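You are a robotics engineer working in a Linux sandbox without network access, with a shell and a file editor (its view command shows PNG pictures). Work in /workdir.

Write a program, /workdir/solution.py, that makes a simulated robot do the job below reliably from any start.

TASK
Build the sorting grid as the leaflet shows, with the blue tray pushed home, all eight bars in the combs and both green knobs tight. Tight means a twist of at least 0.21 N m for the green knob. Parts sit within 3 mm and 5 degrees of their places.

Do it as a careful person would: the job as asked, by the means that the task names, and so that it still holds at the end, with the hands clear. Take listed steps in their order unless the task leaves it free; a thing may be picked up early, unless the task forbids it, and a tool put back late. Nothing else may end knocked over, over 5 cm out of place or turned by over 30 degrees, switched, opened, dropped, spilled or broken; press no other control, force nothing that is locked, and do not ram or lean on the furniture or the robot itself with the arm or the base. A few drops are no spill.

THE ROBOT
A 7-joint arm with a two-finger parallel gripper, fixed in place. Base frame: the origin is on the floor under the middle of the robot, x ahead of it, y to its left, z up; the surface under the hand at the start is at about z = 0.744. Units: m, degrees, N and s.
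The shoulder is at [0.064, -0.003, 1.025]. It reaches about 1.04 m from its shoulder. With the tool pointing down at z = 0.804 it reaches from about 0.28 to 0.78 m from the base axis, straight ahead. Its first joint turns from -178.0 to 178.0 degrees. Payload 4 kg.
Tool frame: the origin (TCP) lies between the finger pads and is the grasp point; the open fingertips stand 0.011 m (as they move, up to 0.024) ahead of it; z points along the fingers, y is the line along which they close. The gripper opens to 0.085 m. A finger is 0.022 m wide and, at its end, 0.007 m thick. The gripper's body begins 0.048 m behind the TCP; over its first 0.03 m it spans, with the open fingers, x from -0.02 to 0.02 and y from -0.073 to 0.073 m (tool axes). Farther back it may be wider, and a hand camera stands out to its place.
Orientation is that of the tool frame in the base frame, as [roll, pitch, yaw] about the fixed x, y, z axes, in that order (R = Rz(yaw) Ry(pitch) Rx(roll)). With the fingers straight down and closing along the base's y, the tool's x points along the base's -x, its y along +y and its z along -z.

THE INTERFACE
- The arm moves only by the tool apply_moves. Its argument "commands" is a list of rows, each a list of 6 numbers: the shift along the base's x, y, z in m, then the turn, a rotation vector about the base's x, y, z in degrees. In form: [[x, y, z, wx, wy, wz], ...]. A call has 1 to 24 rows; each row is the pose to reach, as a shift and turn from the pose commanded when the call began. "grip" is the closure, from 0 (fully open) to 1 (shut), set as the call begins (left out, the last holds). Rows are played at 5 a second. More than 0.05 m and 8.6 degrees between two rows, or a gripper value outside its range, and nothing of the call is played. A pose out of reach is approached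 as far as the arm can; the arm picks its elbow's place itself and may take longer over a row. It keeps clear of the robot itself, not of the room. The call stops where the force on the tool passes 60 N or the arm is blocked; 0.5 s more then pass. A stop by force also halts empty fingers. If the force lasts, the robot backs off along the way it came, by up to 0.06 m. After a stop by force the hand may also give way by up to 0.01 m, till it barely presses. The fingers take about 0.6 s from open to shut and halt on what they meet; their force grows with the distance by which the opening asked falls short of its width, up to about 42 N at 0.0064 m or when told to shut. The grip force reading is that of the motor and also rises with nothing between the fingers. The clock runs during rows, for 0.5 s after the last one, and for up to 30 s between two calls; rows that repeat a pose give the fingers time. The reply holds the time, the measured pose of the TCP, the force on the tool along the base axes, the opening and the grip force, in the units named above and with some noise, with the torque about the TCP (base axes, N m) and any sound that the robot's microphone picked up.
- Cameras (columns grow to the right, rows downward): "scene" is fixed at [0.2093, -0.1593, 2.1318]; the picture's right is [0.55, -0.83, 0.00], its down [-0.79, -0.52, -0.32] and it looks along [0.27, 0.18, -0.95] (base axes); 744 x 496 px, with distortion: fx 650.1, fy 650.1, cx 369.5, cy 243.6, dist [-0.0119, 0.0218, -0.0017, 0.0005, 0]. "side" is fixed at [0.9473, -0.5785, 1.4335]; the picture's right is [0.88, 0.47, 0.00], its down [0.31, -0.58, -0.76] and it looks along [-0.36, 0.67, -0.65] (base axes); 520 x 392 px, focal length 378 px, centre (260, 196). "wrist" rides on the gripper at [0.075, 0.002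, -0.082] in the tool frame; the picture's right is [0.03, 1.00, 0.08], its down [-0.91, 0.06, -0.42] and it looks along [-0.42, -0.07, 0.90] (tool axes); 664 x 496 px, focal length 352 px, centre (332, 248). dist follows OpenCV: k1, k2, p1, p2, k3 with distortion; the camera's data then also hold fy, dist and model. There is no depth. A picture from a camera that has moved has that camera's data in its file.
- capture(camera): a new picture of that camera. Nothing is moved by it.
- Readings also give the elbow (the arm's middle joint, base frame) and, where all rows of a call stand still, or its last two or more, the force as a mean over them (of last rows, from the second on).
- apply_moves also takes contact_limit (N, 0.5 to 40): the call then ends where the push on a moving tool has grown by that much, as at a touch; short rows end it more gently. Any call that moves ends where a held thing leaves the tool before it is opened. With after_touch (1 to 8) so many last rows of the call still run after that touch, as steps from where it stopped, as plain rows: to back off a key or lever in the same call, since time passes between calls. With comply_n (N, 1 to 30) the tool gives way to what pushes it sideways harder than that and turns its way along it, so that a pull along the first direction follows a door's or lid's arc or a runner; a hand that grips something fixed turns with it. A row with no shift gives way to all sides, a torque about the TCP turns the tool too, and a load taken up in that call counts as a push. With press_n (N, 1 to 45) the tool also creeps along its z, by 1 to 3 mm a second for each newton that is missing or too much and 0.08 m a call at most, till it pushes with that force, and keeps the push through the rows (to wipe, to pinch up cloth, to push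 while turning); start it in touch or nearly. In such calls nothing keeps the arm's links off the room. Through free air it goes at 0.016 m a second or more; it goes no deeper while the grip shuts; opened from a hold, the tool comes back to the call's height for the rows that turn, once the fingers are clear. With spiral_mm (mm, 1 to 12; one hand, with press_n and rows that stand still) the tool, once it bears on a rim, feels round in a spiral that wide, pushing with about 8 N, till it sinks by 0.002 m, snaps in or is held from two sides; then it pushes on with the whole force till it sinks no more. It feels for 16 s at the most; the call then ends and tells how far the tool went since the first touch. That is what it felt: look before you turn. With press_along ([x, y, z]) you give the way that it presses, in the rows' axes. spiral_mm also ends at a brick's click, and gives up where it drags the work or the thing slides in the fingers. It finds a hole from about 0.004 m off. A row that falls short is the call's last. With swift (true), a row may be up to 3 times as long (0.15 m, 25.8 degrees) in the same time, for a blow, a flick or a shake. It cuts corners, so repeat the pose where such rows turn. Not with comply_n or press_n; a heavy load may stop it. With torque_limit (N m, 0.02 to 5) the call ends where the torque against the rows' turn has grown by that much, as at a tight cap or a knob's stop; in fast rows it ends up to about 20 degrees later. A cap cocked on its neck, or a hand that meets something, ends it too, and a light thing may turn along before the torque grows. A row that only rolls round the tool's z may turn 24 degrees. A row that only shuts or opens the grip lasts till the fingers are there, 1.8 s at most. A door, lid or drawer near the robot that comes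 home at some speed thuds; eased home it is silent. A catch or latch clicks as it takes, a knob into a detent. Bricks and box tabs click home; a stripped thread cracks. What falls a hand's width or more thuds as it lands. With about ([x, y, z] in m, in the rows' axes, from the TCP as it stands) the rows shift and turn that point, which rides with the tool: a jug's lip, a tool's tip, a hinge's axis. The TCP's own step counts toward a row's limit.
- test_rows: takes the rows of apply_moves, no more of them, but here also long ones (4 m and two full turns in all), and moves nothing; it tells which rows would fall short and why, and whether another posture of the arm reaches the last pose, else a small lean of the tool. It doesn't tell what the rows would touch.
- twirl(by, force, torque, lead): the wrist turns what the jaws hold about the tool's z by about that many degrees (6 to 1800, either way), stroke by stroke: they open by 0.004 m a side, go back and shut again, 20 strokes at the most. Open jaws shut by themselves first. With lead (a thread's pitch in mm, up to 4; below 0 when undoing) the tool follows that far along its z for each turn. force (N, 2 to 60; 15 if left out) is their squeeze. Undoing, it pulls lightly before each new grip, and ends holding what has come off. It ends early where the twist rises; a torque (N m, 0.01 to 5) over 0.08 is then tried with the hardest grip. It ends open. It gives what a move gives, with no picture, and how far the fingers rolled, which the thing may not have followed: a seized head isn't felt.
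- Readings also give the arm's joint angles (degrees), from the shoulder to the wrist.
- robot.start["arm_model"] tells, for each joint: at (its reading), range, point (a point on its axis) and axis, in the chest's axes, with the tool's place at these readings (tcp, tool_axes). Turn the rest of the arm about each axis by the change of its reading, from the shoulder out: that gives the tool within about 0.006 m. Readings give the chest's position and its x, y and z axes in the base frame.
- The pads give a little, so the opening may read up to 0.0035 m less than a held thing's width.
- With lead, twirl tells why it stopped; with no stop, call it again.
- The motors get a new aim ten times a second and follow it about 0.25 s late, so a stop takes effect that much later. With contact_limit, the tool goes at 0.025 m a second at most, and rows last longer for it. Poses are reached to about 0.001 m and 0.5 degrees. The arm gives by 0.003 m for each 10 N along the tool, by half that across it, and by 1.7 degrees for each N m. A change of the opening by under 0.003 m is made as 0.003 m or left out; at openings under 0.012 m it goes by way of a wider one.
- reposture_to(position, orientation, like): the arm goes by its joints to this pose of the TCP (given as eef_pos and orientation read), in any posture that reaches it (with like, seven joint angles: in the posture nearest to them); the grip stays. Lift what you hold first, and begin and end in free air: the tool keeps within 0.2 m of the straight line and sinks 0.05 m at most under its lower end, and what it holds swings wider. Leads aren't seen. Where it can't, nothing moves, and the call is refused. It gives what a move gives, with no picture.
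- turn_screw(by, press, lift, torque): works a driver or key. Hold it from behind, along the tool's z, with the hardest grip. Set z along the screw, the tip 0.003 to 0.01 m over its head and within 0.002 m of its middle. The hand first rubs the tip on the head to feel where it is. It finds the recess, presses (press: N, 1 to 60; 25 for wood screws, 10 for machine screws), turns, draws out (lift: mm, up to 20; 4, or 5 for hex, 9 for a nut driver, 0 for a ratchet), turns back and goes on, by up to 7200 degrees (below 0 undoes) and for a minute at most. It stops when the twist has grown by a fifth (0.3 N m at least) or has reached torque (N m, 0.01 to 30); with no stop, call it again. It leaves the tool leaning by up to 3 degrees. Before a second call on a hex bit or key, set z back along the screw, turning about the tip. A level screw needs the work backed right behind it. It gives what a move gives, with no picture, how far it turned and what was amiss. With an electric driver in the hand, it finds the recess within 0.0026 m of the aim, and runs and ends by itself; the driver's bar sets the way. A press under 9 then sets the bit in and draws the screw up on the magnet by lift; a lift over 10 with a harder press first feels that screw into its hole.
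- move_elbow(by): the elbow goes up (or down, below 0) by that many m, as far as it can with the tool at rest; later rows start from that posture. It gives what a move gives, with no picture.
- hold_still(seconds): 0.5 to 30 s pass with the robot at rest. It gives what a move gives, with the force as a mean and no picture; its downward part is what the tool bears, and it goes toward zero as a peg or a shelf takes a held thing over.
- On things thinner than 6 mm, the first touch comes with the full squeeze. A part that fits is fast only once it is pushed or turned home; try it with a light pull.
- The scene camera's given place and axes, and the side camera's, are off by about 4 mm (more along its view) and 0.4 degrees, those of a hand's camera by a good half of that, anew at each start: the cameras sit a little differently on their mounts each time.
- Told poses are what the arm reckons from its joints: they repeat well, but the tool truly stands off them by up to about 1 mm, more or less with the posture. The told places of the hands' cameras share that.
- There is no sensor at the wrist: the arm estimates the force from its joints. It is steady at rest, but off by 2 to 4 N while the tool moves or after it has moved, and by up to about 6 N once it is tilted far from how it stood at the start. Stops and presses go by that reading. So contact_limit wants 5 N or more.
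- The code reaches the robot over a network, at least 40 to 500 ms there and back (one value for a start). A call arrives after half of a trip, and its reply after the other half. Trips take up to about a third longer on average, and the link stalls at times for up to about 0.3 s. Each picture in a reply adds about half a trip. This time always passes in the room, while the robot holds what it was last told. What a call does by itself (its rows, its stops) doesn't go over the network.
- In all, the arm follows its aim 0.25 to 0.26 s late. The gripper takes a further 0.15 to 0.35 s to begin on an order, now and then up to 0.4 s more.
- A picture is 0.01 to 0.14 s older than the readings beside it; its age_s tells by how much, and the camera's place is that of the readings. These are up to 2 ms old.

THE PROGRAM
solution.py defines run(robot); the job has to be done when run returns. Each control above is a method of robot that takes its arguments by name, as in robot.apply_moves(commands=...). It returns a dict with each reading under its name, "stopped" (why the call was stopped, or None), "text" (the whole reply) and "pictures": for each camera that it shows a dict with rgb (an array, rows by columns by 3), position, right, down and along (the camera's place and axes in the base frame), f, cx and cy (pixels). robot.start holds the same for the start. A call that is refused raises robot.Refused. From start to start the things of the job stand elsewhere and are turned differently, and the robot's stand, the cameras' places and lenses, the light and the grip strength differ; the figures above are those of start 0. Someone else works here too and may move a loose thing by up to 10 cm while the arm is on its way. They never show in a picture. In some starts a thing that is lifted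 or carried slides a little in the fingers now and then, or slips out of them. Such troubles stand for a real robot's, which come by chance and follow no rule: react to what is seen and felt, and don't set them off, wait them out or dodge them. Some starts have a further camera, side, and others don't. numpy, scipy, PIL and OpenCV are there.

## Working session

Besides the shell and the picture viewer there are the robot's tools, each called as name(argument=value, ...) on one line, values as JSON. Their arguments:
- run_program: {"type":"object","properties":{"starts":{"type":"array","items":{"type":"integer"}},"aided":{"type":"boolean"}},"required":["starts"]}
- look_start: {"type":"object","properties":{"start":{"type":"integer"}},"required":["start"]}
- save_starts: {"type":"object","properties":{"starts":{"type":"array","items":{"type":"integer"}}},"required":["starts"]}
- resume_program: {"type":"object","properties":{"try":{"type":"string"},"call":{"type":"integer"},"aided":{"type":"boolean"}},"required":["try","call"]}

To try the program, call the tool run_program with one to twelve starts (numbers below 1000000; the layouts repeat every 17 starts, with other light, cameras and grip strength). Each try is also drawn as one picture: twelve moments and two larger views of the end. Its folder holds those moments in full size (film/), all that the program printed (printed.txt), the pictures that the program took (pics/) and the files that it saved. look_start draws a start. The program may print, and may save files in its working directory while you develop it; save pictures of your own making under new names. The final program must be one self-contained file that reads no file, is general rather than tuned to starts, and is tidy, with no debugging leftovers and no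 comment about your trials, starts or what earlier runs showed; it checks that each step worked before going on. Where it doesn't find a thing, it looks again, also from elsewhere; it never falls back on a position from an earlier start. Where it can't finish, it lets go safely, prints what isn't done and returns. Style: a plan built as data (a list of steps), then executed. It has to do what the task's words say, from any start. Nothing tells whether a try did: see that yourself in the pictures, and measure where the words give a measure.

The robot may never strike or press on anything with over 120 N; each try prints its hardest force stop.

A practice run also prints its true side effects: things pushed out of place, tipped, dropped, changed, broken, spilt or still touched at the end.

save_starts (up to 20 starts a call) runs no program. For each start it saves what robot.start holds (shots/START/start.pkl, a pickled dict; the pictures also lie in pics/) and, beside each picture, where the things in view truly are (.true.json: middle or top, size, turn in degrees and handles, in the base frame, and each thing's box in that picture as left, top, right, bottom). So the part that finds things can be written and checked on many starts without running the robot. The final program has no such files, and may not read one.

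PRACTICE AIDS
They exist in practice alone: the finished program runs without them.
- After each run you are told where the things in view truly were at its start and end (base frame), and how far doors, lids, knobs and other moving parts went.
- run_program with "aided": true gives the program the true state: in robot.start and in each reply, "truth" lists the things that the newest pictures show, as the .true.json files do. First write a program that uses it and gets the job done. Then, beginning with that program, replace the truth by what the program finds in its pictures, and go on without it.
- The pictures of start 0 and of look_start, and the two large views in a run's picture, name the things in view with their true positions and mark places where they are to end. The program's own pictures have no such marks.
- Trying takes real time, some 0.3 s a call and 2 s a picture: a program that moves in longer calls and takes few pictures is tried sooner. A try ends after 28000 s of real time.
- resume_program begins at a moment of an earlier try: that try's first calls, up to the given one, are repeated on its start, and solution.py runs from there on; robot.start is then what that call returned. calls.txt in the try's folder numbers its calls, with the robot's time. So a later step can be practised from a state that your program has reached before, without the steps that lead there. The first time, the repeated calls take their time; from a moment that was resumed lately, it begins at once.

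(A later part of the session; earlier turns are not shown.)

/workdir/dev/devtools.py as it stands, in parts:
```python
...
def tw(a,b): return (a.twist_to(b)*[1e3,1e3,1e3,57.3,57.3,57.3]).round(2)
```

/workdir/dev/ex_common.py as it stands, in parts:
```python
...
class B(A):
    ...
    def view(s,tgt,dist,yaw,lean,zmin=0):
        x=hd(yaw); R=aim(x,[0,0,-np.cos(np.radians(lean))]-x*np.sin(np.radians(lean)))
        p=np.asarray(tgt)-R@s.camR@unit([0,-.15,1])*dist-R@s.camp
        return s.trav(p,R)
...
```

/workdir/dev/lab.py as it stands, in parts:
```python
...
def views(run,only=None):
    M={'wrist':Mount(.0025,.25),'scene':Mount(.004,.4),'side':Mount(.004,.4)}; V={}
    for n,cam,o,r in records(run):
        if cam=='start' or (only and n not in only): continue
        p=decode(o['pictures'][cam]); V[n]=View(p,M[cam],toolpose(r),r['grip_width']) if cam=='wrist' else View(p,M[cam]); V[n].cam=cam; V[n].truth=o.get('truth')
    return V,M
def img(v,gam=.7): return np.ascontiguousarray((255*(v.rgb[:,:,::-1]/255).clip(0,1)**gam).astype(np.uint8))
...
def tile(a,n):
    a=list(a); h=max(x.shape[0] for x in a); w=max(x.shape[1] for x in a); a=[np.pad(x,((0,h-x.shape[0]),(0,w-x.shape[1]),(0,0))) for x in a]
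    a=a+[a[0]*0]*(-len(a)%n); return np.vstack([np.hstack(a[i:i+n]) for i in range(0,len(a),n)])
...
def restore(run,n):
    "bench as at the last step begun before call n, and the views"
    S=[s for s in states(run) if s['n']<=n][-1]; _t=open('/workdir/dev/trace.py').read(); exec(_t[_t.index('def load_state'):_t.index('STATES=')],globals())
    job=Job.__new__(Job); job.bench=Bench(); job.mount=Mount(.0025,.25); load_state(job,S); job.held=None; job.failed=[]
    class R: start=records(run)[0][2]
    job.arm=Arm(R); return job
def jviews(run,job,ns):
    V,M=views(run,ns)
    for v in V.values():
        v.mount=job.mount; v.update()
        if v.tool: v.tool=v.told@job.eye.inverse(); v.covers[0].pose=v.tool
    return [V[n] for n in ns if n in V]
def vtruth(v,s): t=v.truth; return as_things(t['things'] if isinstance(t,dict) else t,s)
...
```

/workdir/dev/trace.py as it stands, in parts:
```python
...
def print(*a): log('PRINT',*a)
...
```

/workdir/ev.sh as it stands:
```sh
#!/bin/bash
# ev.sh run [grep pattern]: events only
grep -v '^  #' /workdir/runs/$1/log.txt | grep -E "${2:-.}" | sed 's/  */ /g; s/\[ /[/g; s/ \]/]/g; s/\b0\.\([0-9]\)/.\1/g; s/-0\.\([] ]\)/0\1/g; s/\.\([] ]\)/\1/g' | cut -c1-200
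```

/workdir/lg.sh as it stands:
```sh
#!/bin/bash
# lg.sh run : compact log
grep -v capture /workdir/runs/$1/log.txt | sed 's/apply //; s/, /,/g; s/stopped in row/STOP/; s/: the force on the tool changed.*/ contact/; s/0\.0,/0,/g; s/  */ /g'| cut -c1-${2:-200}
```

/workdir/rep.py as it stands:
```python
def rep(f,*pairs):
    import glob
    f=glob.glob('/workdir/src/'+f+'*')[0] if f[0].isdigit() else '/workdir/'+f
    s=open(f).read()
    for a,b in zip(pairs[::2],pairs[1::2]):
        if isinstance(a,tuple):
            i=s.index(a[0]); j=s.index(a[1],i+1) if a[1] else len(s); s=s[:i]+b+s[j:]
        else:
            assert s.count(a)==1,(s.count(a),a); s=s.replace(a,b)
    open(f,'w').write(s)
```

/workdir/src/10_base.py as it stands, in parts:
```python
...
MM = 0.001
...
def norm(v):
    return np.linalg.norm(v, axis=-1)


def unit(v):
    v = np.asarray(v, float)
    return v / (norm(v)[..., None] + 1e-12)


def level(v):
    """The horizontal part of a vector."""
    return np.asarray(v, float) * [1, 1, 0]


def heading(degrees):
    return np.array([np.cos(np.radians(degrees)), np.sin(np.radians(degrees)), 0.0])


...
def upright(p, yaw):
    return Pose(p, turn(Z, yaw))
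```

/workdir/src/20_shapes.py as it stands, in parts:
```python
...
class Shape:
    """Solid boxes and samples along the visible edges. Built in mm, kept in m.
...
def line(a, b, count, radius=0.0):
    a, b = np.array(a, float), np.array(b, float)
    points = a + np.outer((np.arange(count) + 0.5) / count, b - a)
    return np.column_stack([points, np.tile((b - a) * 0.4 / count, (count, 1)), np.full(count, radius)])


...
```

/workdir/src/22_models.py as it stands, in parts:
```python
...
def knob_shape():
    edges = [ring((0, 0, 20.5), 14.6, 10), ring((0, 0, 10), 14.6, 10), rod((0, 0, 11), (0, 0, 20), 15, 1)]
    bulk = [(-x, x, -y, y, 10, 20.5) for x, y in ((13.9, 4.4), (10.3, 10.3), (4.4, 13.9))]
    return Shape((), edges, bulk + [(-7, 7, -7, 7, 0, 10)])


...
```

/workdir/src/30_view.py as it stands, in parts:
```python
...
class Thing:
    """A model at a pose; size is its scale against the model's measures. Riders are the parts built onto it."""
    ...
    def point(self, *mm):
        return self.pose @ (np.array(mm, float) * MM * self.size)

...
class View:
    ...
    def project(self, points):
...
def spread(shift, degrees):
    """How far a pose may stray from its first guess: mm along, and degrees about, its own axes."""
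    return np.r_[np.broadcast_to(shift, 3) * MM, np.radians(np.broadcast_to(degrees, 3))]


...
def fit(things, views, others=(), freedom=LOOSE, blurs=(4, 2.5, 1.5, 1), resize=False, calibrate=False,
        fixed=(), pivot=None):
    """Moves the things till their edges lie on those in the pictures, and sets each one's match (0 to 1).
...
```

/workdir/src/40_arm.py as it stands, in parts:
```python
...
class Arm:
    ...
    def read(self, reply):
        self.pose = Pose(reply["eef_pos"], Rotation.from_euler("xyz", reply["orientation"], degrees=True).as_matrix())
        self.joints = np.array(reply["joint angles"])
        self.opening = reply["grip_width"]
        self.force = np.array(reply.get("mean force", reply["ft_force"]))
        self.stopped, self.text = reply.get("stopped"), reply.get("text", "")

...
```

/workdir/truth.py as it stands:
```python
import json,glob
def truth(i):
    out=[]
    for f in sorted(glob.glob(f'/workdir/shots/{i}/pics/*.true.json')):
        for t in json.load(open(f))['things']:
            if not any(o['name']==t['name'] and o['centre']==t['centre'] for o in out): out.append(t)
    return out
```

```bash
cd /workdir && ./ev.sh 016_start3 | grep -v '^sight' | cut -c1-130 | awk '/find the parts/{s=1} /right knob/{s=0} !s || /PRINT|NONE|NOT|FAIL|SET|GONE|found|^frame \[-?[0-9][0-9]/'; ./lg.sh 016_start3 300 | grep -B2 -A1 twirl; echo; ./ev.sh 016_start5 | grep -v '^sight' | cut -c1-130
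```

```text
===== tighten the right knob #443 t771/777
measure knob(227,459,6.4|0)t2.8 ok [-.4 0 .8 0 0 0] err[-.7 -.3 1.9]
grasp knob cost .1 open 44 tips [0 0 9] pitch 0 roll -0 r .49 cpu0.3
gauge knob [.3 1.4 2.1 -1.4 .2 0] m0.53 err[-1 -1 .2]
gauge knob [0 .5 .7 .6 -.1 0] m0.51 err[-1.3 -2.5 -.5] tilt2
gauge knob [.1 .2 0 1.2 -.2 0] m0.54 err[-.8 -1.7 -.5] tilt1
let go knob [86.3 1.2 80.8]
frame [0 -.2 .3 -.2] m0.73 err[-.4 -.3 -1.1]
measure knob(628,255,75.3|-44)t1.9 ok [-1.6 -.2 2.8 0 0 0] err[.9 -.9 -1]
review knob NOT [.3 1.5 2.5 0 0 -89.8]
frame [0 .1 -.3 0] m0.72 err[-.4 -.4 -.8]
measure knob(629,254,73.5|-44)t2.0 ok [1.7 -.2 -1.8 0 0 0] err[-.8 -.6 .8]
grasp knob cost .0 open 44 tips [0 0 9] pitch 0 roll 0 r .62 cpu0.3
gauge knob [.5 .7 -.9 3.1 -1.8 0] m0.46 err[-.7 -.9 .7] tilt8
gauge knob [.7 1.1 -1 3 -1.8 0] m0.41 err[-.2 -1.3 -.3] tilt12
PRINT Skipping a picture: the knob slipped out of the fingers
frame [-16.9 6.8 -.1 -1.4] m0.63 err[-1.1 -.5 -.7]
CRASH Traceback (most recent call last):
 File "solution.py", line 1988, in run
 try: _run(CUR['spy'])
 ~~~~^^^^^^^^^^^^
 File "solution.py", line 1867, in run
 if not carry_out(job, step):
 ~~~~~~~~~^^^^^^^^^^^
 File "solution.py", line 1984, in carry_out
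 return _carry(job,step)
 File "solution.py", line 1858, in carry_out
 if attempt(step.action, job, *step.arguments):
 ~~~~~~~^^^^^^^^^^^^^^^^^^^^^^^^^^^^^^^^^^^
 File "solution.py", line 1850, in attempt
 return action(*arguments)
 File "solution.py", line 1802, in screw_knob
 self.approach(goal, (over + .002,))
 ~~~~~~~~~~~~~^^^^^^^^^^^^^^^^^^^^^^^
 File "solution.py", line 1644, in approach
 if self.sight():
 ~~~~~~~~~~^^
 File "solution.py", line 1938, in g
 b=before(s,*a,**k) if before else None; t0=time.process_time(); r=f(s,*a,**k); CUR['cpu']=time.process_time()-t0
 ~^^^^^^^^^^
 File "solution.py", line 1630, in sight
 self.gauge(view)
 ~~~~~~~~~~^^^^^^
 File "solution.py", line 1938, in g
 b=before(s,*a,**k) if before else None; t0=time.process_time(); r=f(s,*a,**k); CUR['cpu']=time.process_time()-t0
 ~^^^^^^^^^^
 File "solution.py", line 1521, in gauge
 freedom = spread((3, .3, 1.5), (.3, 4, .3)) if thing.kind in ("bar", "knob") else spread((3, 1, 3), (.7, 4, .7))
 ^^^^^^^^^^
AttributeError: 'NoneType' object has no attribute 'kind'
 # 466 (1,[0.1,0.1,-2.0,0,0,0.0]) {'contact_limit': 6} t807/811 [628.2 253. 860.6] F [-2.2 -0.1 1.9] w30.0 
 # 467 (8,[-0,-0.1,-11.6,0,0,0.0]) {'contact_limit': 6} t809/816 [628.7 254.1 858.9] F [-1.7 0.1 2.2] w30.0 STOP 6 contact
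 # 468 twirl {'by': 1080,'force': 15,'torque': 0.32,'lead': 1.25} t872/935 [629. 254.2 856.9] F [-0.7 -0.4 2. ] w44.9 [ 39 55 35 61 -30 73 -160] {'fingers rolled': 910,'strokes': 6}
 # 469 twirl {'by': 1080,'force': 15,'torque': 0.32,'lead': 1.25} t945/1065 [627.6 254.3 855.2] F [-1.2 -2.2 0.9] w44.9 [ 38 55 34 61 -29 72 -161] {'fingers rolled': 900,'strokes': 6}
 # 470 twirl {'by': 1080,'force': 15,'torque': 0.32,'lead': 1.25} t982/1135 [628.5 253.9 854.8] F [-0.8 -1.3 0.9] w44.4 [21 52 -6 60 4 68 -3] the twist at the wrist rose to the torque asked for {'fingers rolled': 219.0,'strokes': 4}
let go knob [86.3 1.2 80.8]

===== find the parts #1 t0/1
calib size 1.0667 table .7450 match .80 [-.77 2.4 -.78 .03 .28 -.18] err[.7 .4 -.2] 6
leaflets ([-.21, .26], '.50', '[-.01 .15 0]')
survey t5.4 s5.9 s5.7 c5.6 c5.5 k4.0 k3.3 b5.3 b5.2 b5.0 b5.0 b4.8 b4.8 b4.1 b4.0 r2.0 r1.9 
===== slide the tray into the frame #58 t138/127
frame goal [0 0 0] cpu0.0
measure tray(336,-102,.2|3)t4.7 ok [-.5 -.3 .3 0 .5 0] err[.5 -.2 .7]
grasp tray cost 2.3 open 31 tips [0 -101 13] pitch -14 roll 0 r .29 cpu0.1
gauge tray [-.2 -1.1 -1.1 0 .7 .4] m0.38 err[.1 2 1.5]
gauge tray [.3 1 .8 .3 -1.2 -.3] m0.39 err[.7 1.4 1.2] tilt1
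gauge tray [-.7 0 .7 .4 -.7 .3] m0.42 err[1.6 1.5 0] tilt1
gauge tray [-.2 -.1 -.1 .1 -.4 .2] m0.40 err[1.3 1.7 .1] tilt1
let go tray [.2 -160.2 9.9]
frame [.1 -.4 0 0] m0.74 err[.6 .8 -.2]
measure tray(350,-80,-.8|-97)t0.4 ok [.4 .3 -11.4 -2.1 1.1 -1.2] err[.4 -.2 1.3]
frame [0 .1 .3 0] m0.71 err[.6 .7 -.6]
frame goal [0 0 0] cpu0.0
measure tray(350,-80,.7|-96)t4.5 ok [.1 -.2 1.5 1.9 -1.1 .7] err[.4 .7 .3]
grasp tray cost 2.0 open 31 tips [0 -101 13] pitch -14 roll 0 r .30 cpu0.0
gauge tray [1.2 -.8 -1.7 -1.3 .5 -.5] m0.44 err[-.9 .2 2.2]
gauge tray [.2 0 0 .1 .2 -.3] m0.44 err[-.2 .3 1.8] tilt1
gauge tray [-.2 -.7 1.1 1.1 .8 .3] m0.42 err[-.9 1.5 .9] tilt1
gauge tray [.7 .4 -1.4 -1.3 -.5 -.4] m0.45 err[-1.2 1.1 1.4] tilt1
let go tray [-.1 -159.9 9.2]
frame [-.2 .1 -.3 0] m0.71 err[.8 .6 -.2]
measure tray(353,-77,3.5|-95)t1.1 ok [-3.2 2.8 -6.6 .4 .6 .8] err[1.9 -3.1 -2.3]
frame [0 -.2 .2 0] m0.72 err[.8 .8 -.4]
frame goal [0 0 0] cpu0.0
measure tray(349,-77,.6|-95)t4.4 ok [1.1 -3.4 -2.9 -.6 -.5 0] err[.9 0 .4]
grasp tray cost 2.0 open 31 tips [0 -101 13] pitch -14 roll 0 r .30 cpu0.0
gauge tray [1.4 -.8 -2 -1.2 .4 -.6] m0.45 err[-.1 .3 2.1]
gauge tray [.2 0 .1 .1 .2 -.4] m0.45 err[-.5 .2 1.7] tilt1
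gauge tray [-.3 -.7 1.5 1.5 .8 .3] m0.43 err[-1.3 1.6 .7] tilt1
gauge tray [.7 .4 -1.8 -1.7 -.4 -.5] m0.46 err[-1.5 1.1 2] tilt1
let go tray [1 -160.7 9.9]
frame [.2 .1 -.1 0] m0.72 err[.6 .7 -.3]
measure tray(353,-77,4.5|-95)t-.4 ok [-3.6 3.8 -6.2 1 -.2 .4] err[1.7 -3 -3.2]
frame [0 0 .2 0] m0.68 err[.6 .7 -.6]
frame goal [0 0 0] cpu0.0
measure tray(349,-78,.9|-95)t4.5 ok [1.1 -4 -3.6 -1 -.2 -.1] err[.7 .7 .2]
grasp tray cost 2.0 open 31 tips [0 -101 13] pitch -14 roll 0 r .30 cpu0.0
gauge tray [1.3 -1.4 -2 -1.3 .6 -.6] m0.44 err[-.7 -.1 1.8]
gauge tray [.4 -.1 0 .1 .3 -.4] m0.43 err[-.9 .7 1.7] tilt1
gauge tray [-1.2 .8 8.6 5 .2 .2] m0.47 err[.3 1 -5.9] tilt1
gauge tray [-.1 -.3 -3.7 -2.3 0 -.1] m0.43 err[1 -.1 -2.6] tilt4
let go tray [.1 -159.4 10.1]
frame [-.1 0 -.1 0] m0.69 err[.7 .7 -.5]
measure tray(354,-77,4.8|-95)t0.7 ok [-2.6 3.4 -6.3 .8 -.2 .8] err[2.2 -4 -3.5]
frame [0 0 0 0] m0.69 err[.7 .7 -.5]
PRINT Not done: slide the tray into the frame; push the tray home; put on the right comb; put on the left comb; lay in bar 1; lay 
```

```bash
cd /workdir && grep -B1 'gauge tray' runs/016_start5/log.txt | grep capture | head -4; grep -B1 'gauge knob' runs/016_start2/log.txt | grep capture; grep -B1 'gauge tray' runs/016_start2/log.txt | grep capture | head -6; cat show.py
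```

```text
  # 74 capture wrist
  # 77 capture wrist
  # 79 capture wrist
  # 81 capture wrist
  # 510 capture wrist
  # 530 capture wrist
  # 532 capture wrist
  # 534 capture wrist
  # 560 capture wrist
  # 563 capture wrist
  # 565 capture wrist
  # 74 capture wrist
  # 100 capture wrist
  # 124 capture wrist
  # 126 capture wrist
  # 128 capture wrist
  # 130 capture wrist
exec(open('/workdir/dev/lab.py').read())
ns=[int(x) for x in sys.argv[3:]]; k=float(sys.argv[2]); V,M=views(sys.argv[1],ns)
cv2.imwrite('/workdir/v/a.png',tile([label(cv2.resize(img(V[n]),None,fx=k,fy=k,interpolation=cv2.INTER_AREA),n) for n in ns if n in V],min(len(ns),int(1400/(664*k)))))
```

```bash
cd /workdir && python - <<'E'
exec(open('/workdir/dev/lab.py').read())
V,_=views('016_start5',[74]); W,_=views('016_start2',[74,560,565])
cv2.imwrite('v/a.png',tile([img(V[74]),img(W[74]),img(W[560]),img(W[565])],2))
E
```

```text
(no output)
```

View /workdir/v/a.png

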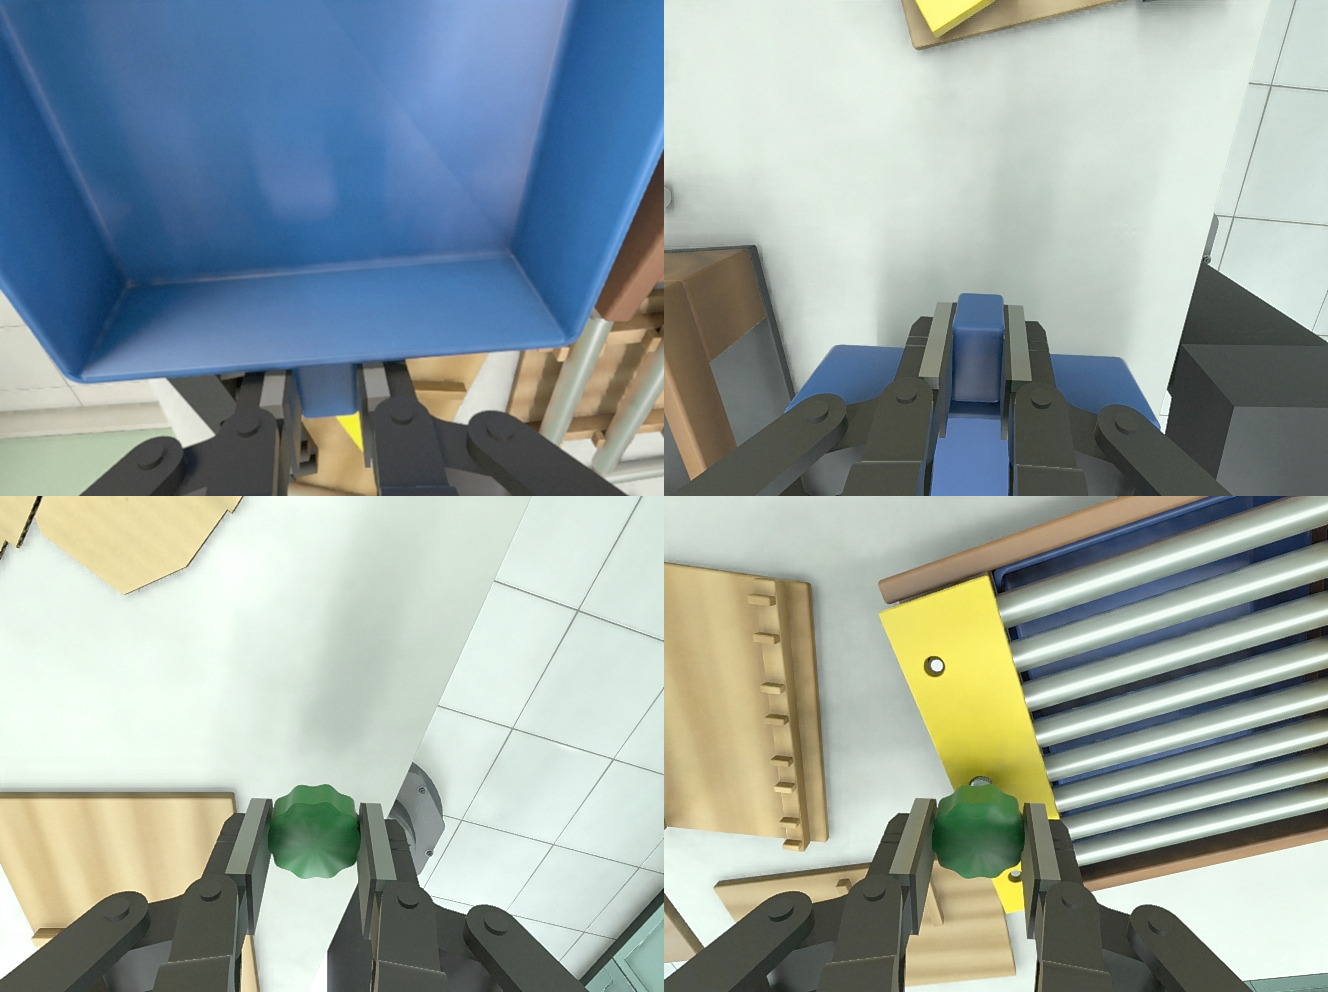

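```bash
cd /workdir && ./lg.sh 016_start2 150 | sed -n '/left knob/,/twirl/p' | head -30; python - <<'E'
exec(open('/workdir/dev/lab.py').read())
job=restore('016_start2',560); ns=list(range(545,580)); V=jviews('016_start2',job,ns); out=[]
for v in V:
    ks=[t for t in vtruth(v,job.bench.size) if t.kind=='knob']
    if not ks: continue
    k=min(ks,key=lambda t:norm(t.pose.p-v.tool.p)); c=v.project(k.point(0,0,12)); d=norm(k.pose.p-v.pose.p); h=int(352*.026/d)
    print([ (t['size'],t['yaw']) for t in (v.truth['things'] if isinstance(v.truth,dict) else v.truth) if 'knob' in t['name']],d)
    out.append(cv2.resize(cv2.getRectSubPix(img(v,.6),(2*h,2*h),tuple(c)),(330,330),interpolation=cv2.INTER_CUBIC))
cv2.imwrite('v/a.png',tile(out,4))
E
```

```text
===== tighten the left knob #545 t1220/1336
 # 546 (20,[-275.5,-437.7,-40.8,-4.8,-0.8,-1.5]) t1226/1339 [ 267.3 -518. 894.4] F [-0.5 -2.2 -0.2] w56.3 
 # 547 repos t1228/1340 [ 267.1 -518.3 894.3] F [-0.5 -1.8 0.3] w56.3 [-55 43 2 76 24 66 -29] 
 # 549 (14,[-123.7,-33.3,1.8,11.8,-44.0,-0.0]) t1231/1344 [ 143.9 -551.5 896.2] F [ 0.4 0.3 -2.2] w56.3 
measure knob(211,-563,-1.5|-0)t4.0 ok [-0.3 0.2 1. -0. -0. -0. ] err[ 0. -0.7 0.8]
grasp knob cost 0.0 open 45 tips [0. 0. 9.] pitch 0 roll 0 r 0.58 cpu0.3
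 # 551 (3,[0,0,0,0,0,0.0]) {'grip': 0.475} t1234/1346 [ 143.9 -551.5 896.4] F [ 0.4 0. -2.4] w44.7 
 # 552 (7,[67.0,-11.8,-24.4,-0.6,23.2,-4.1]) t1236/1348 [ 211.3 -563.7 872.4] F [-0.5 -0.9 -0.8] w44.4 
 # 553 (4,[0,0,-65.7,-0,0,0.0]) t1237/1349 [ 210.5 -563.3 806.3] F [-0.5 0.1 -1.4] w44.4 
 # 555 (6,[0.4,0,-25.9,-0,0,0.0]) {'contact_limit': 6} t1239/1351 [ 211.3 -562.9 780.8] F [-0.1 -0.7 0.6] w44.4 
 # 556 (7,[0,0,-14.0,0,0,0.0]) {'contact_limit': 6} t1241/1353 [ 211.5 -563.1 766.4] F [ 0.1 -0.7 -0.1] w44.4 
 # 557 (3,[0,0,0,0,0,0.0]) {'grip': 1.0} t1243/1354 [ 211.6 -563.3 766.8] F [ 0.1 -0.6 -0.2] w31.3 
 # 558 (5,[0,0,12.0,0,0,0.0]) t1245/1356 [ 211.5 -563.2 779.1] F [-0.6 -0.7 -0.9] w31.3 
 # 559 (4,[0,0,38.0,0,0,0.0]) t1246/1358 [ 211.5 -563.5 816.4] F [ 0.1 -1.2 -2.1] w31.3 
gauge knob [ 0.2 -1.1 0.9 0. -0. 0. ] m0.69 err[0.4 0.4 0.1]
 # 561 (24,[271.0,534.0,65.5,-0,-0,64.0]) t1252/1366 [482.6 -29.2 882.3] F [-0.8 -1.2 -0.6] w31.3 
 # 562 repos t1254/1369 [482.2 -29.5 882.7] F [-0.9 -0.2 -1.2] w31.3 [ -4 27 0 105 0 49 -12] 
gauge knob [ 0.1 -0.5 0.4 -0.9 -0.2 0. ] m0.64 err[-0.4 0.9 -0.2]
sight frame [ 0.2 0.1 -0.1 0. ] m0.78 err[-0.1 -0.5 -1.6]
 # 564 (6,[0,-0.2,-26.8,0.2,0.9,0.0]) {'contact_limit': 6} t1256/1372 [482.2 -29.4 854.9] F [-0.6 -1.5 -0.1] w31.3 
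gauge knob [ 0. -0.2 0.3 0.2 -0. 0. ] m0.61 err[-0. 1.9 -0.1] tilt1
sight frame [-0.1 -0.1 -0. -0. ] m0.71 err[ 0. -0.5 -1.6]
 # 566 (1,[-0.3,0.3,-2.3,0,0,0.0]) {'contact_limit': 6} t1258/1375 [482.2 -29.6 853. ] F [-0.7 -1.5 -1.1] w31.3 
 # 567 (8,[0,-0,-11.9,0,0,0.0]) {'contact_limit': 6} t1259/1380 [482.4 -29.5 849.5] F [ 0.2 -1.4 0.2] w30.7 STOP 4 contact
 # 568 twirl {'by': 1080,'force': 15,'torque': 0.32,'lead': 1.25} t1324/1518 [483.6 -30.3 846.5] F [-0.9 -0. -1.3] w45.5 [ 34 42 60 108 -44 57 -170] {
[([0.031, 0.03, 0.021], -60.0), ([0.031, 0.03, 0.021], 86.0)] 0.23272783059882815
[([0.031, 0.03, 0.021], -60.0), ([0.031, 0.03, 0.021], 86.0)] 0.2681988904881273
[([0.031, 0.03, 0.021], -60.0), ([0.031, 0.03, 0.021], 86.0)] 0.26800299035347624
[([0.031, 0.03, 0.021], -60.0), ([0.031, 0.03, 0.021], 86.0)] 0.17625575001715427
[([0.031, 0.03, 0.021], -60.0), ([0.031, 0.03, 0.021], 86.0)] 0.14202622526147285
[([0.031, 0.03, 0.021], -60.0), ([0.031, 0.03, 0.021], 151.0)] 0.14216441080461809
[([0.031, 0.03, 0.021], -60.0), ([0.031, 0.03, 0.021], 151.0)] 0.14215051141663929
[([0.031, 0.03, 0.021], -60.0), ([0.031, 0.03, 0.021], -172.0)] 0.26098006050150613
[([0.031, 0.03, 0.021], -60.0), ([0.031, 0.03, 0.021], -172.0)] 0.2605971090003726
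```

View /workdir/v/a.png

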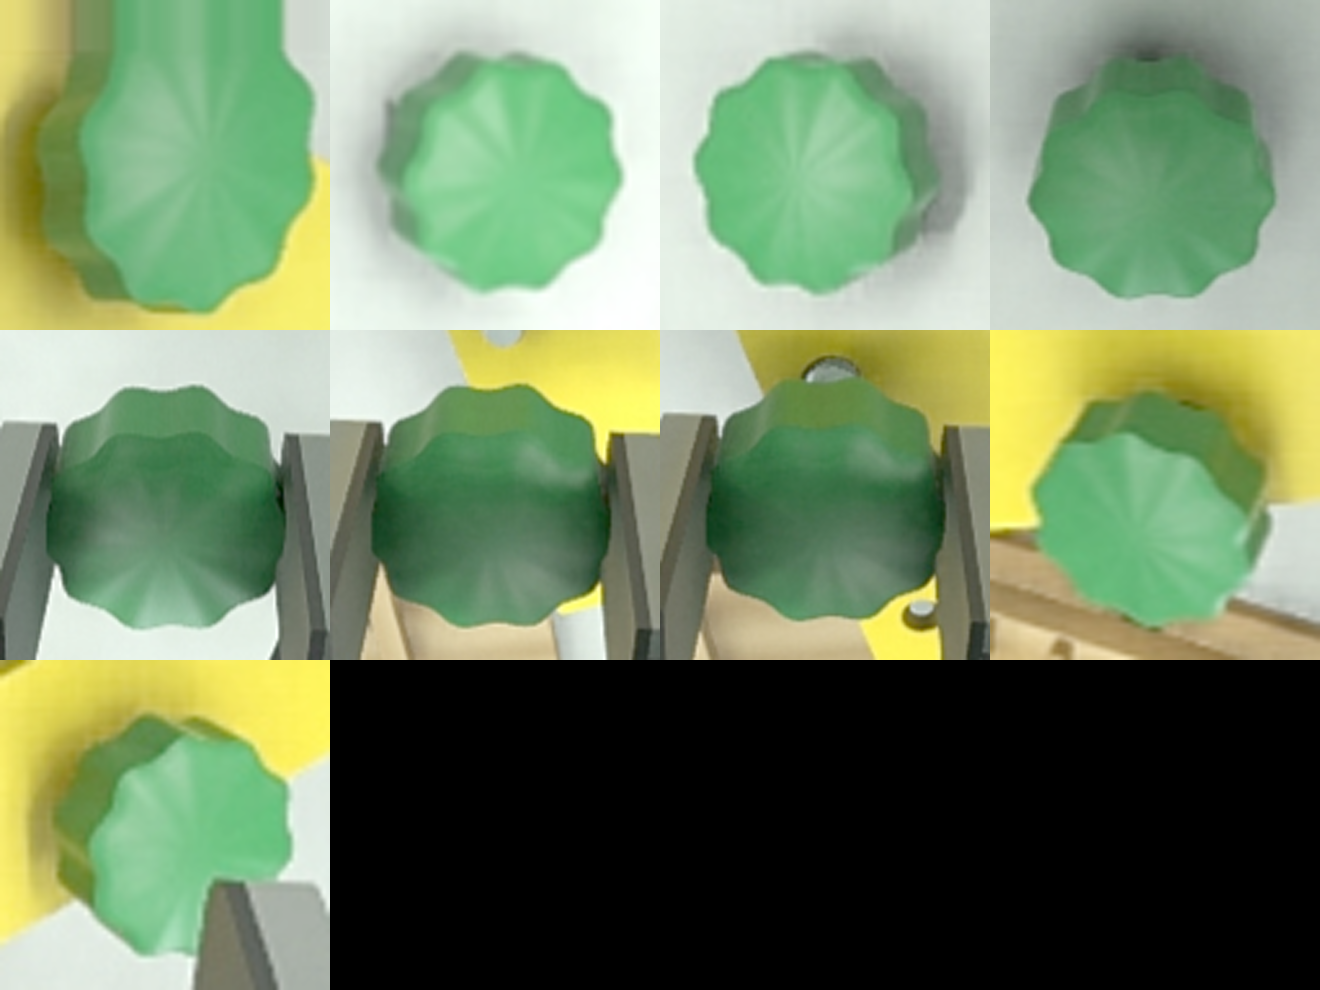

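```bash
cd /workdir && python - <<'E'
from rep import rep
rep('22',('def knob_shape','def bar_shape'),'''def knob_shape(R=14.6, a=0.8, top=20.5, bottom=10):
    """A star of ten lobes on a hub. Two lobes face +y side by side."""
    star = [heading(angle) * (R + a * heading(10 * angle)[0]) for angle in np.arange(4.5, 370, 9)]
    edges = [line(a + z * Z, b + z * Z, 1) for a, b in zip(star, star[1:]) for z in (bottom, top)]
    bulk = [(-x, x, -y, y, 10, 20.5) for x, y in ((13.9, 4.4), (10.3, 10.3), (4.4, 13.9))]
    return Shape((), edges, bulk + [(-7, 7, -7, 7, 0, 10)])


''')
rep('30','''            if outside.any():
''','''            if thing.kind == "knob":
                towards = unit(level(self.edges[:, :3])) * unit((view.pose.p - points) @ thing.pose.R)
                seen &= (self.edges[:, 2] > 15 * MM) | (towards.sum(1) > 0.12)
            elif outside.any():
''')
E
python - <<'E'
exec(open('/workdir/dev/lab.py').read())
job=restore('016_start2',560); V=jviews('016_start2',job,list(range(545,580)))[1:]
s=job.bench.size
groups=[V[0:3],V[3:4],V[4:5],V[6:8]]
def ev(p,show=False):
    sh=knob_shape(*p); tot=0
    for g in groups:
        k=min([t for t in vtruth(g[0],s) if t.kind=='knob'],key=lambda t:norm(t.pose.p-g[0].tool.p)); best=None
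        for yaw in (0,12,24):
            t=Thing('knob',k.pose@upright(0*Z,yaw),s,sh); tr=fit([t],g,(),spread((3,3,.3),(.01,.01,10)),(4,2,1.5,1,.7))
            if best is None or t.match>best.match: best=t
        tot+=best.match
        if show: print(tw(k.pose,best.pose),best.match)
    return tot
p=np.array([14.6,.8,20.5,10]); b=ev(p,True)
for it in range(3):
    for i,d in enumerate((.2,.15,.6,.6)):
        for sg in(1,-1):
            while True:
                q=p.copy(); q[i]+=sg*d/(1+it); e=ev(q)
                if e>b: p,b=q,e
                else: break
    print(p,b)
ev(p,True)
E
```

```text
[ 0.47 -0.03  0.95 -0.    0.   -0.42] 0.4086565897696199
[-1.14  0.38  0.19  0.   -0.    1.28] 0.4127649731623364
[-1.13 -0.94  0.52 -0.   -0.   34.79] 0.39170188562494385
[-0.03  0.55 -0.32 -0.    0.    0.98] 0.51157660721699
[15.2  0.8 20.5 10. ] 3.0163555465221896
[15.3   0.88 20.5  10.  ] 3.0636294116124376
[15.3   0.88 20.3   9.8 ] 3.0739876613450994
[ 0.61  0.03 -0.28 -0.    0.   36.32] 0.7808757171871742
[ 0.17  0.49 -0.45 -0.    0.   36.55] 0.7909123634630234
[ 0.07 -0.23 -0.47  0.    0.   -0.32] 0.7004137229681757
[-0.22 -0.59 -0.77 -0.   -0.    0.55] 0.8017858577267257
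```

```bash
cd /workdir && ./lg.sh 015_start4 150 | sed -n '/^grasp frame/,/let go/p' | head -34; n=$(grep -B1 'gauge frame' runs/015_start4/log.txt | grep capture | awk '{print $2}'); python show.py 015_start4 1 $n
```

```text
grasp frame cost 0.1 open 52 tips [83. 0. 17.] pitch 0 roll 0 r 0.61 cpu0.1
 # 59 (3,[0,0,0,0,0,0.0]) {'grip': 0.385} t128/108 [ 604.5 149.8 1104.6] F [ 3.1 0.2 -2.3] w52.0 
 # 60 (13,[-56.1,171.7,-228.3,-45.5,25.9,29.8]) t132/110 [548.1 321.8 876.1] F [0. 2.1 0.7] w52.4 
 # 61 (3,[0,0,-56.0,-0,-0,0.0]) t133/111 [548.6 321.9 820.4] F [-1.5 1. 0.3] w52.4 
 # 63 (6,[-0.1,-0.2,-25.9,0,0,0.0]) {'contact_limit': 6} t135/113 [548.6 321.4 794.7] F [-0.3 1.5 1.8] w52.0 
 # 64 (7,[0,-0,-14.0,0,0,0.0]) {'contact_limit': 6} t138/115 [548.5 321.7 780.5] F [0.3 1.9 0.2] w52.0 
 # 65 (3,[0,0,0,0,0,0.0]) {'grip': 1.0} t139/116 [548.6 321.7 780.4] F [0.4 1.8 0.3] w38.8 
 # 66 (5,[0,0,12.0,0,0,0.0]) t141/119 [547.5 320.3 783.8] F [ 3. 3. -13.5] w39.3 
 # 67 (4,[0,0,38.0,0,0,0.0]) t143/121 [543.9 318. 815.8] F [ 0.3 -1.1 -18.3] w43.5 
gauge frame [-1.7 -1.3 -4.9 -1.3 -0.2 0.1] m0.43 err[ 1.8 0.8 -16.6] tilt11
 # 69 (24,[145.1,-77.7,14.1,-2.1,-1.9,-157.0]) t149/130 [684.8 232.2 804.8] F [ 0.7 -1.3 -8.4] w46.7 STOP 24: the arm was blocked; the commanded pose 
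PRINT Trouble: the frame met something while it was turned
 # 70 (3,[-1.1,-6.8,-11.7,8.8,-1.4,0.1]) {'contact_limit': 6} t151/132 [683.7 229.8 806. ] F [-2. -3.4 -7.5] w44.9 STOP 3 contact
let go frame [ -8.6 17.4 -14.8]
grasp frame cost 0.3 open 52 tips [-83. 0. 17.] pitch 0 roll -0 r 0.59 cpu0.0
 # 97 (11,[-104.7,-30.1,-76.4,16.0,-11.6,-43.7]) t207/181 [518.2 232.4 876.8] F [-0.2 1.3 0.5] w53.6 {'stops so far': 1}
 # 98 (3,[0,0,-56.0,0,-0,0.0]) t208/182 [518.6 232.6 819.7] F [ 0.1 -0.2 0.3] w53.6 {'stops so far': 1}
 # 100 (6,[-0.6,0.4,-25.7,-0,-0,-0.0]) {'contact_limit': 6} t211/184 [517.9 232.8 793.9] F [-0.1 0.5 1. ] w53.6 {'stops so far': 1}
 # 101 (7,[0,-0,-13.9,0,0,0.0]) {'contact_limit': 6} t213/185 [518.1 233.1 780.5] F [-0.7 1.2 0.3] w53.6 {'stops so far': 1}
 # 102 (3,[0,0,0,0,0,0.0]) {'grip': 1.0} t215/187 [518.4 233. 780.7] F [-0.3 1.4 0.7] w38.8 {'stops so far': 1}
 # 103 (5,[0,0,12.0,0,0,0.0]) t216/190 [517.5 232.2 784.4] F [ 4.1 2.4 -13.6] w38.8 {'stops so far': 1}
 # 104 (4,[0,0,38.0,0,0,0.0]) t218/192 [515.6 232.2 827.3] F [ -2.2 2.4 -20.5] w44.9 {'stops so far': 1}
gauge frame [ 1.4 -0.1 -8.2 -0.3 1.3 -0. ] m0.51 err[ -2.3 0. -17.2] tilt14
 # 106 (24,[47.0,70.3,3.5,-0.3,-0.5,-60.5]) t224/200 [565.2 303.2 832.9] F [ 0.7 2.1 -13.4] w42.0 {'stops so far': 1}
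 # 107 (3,[5.8,3.3,-2.1,-0.2,1.3,-6.0]) t225/202 [571.3 306.9 831.8] F [ 2.8 2.7 -14.7] w42.0 {'stops so far': 1}
 # 108 (8,[-1.5,2.1,-36.6,-1.2,-0.5,-0.4]) {'contact_limit': 6} t227/203 [571. 309.9 824.9] F [ 2.2 1.6 -13.9] w40.5 STOP 4 contact
let go frame [ 5.8 4.3 -1.1]
```

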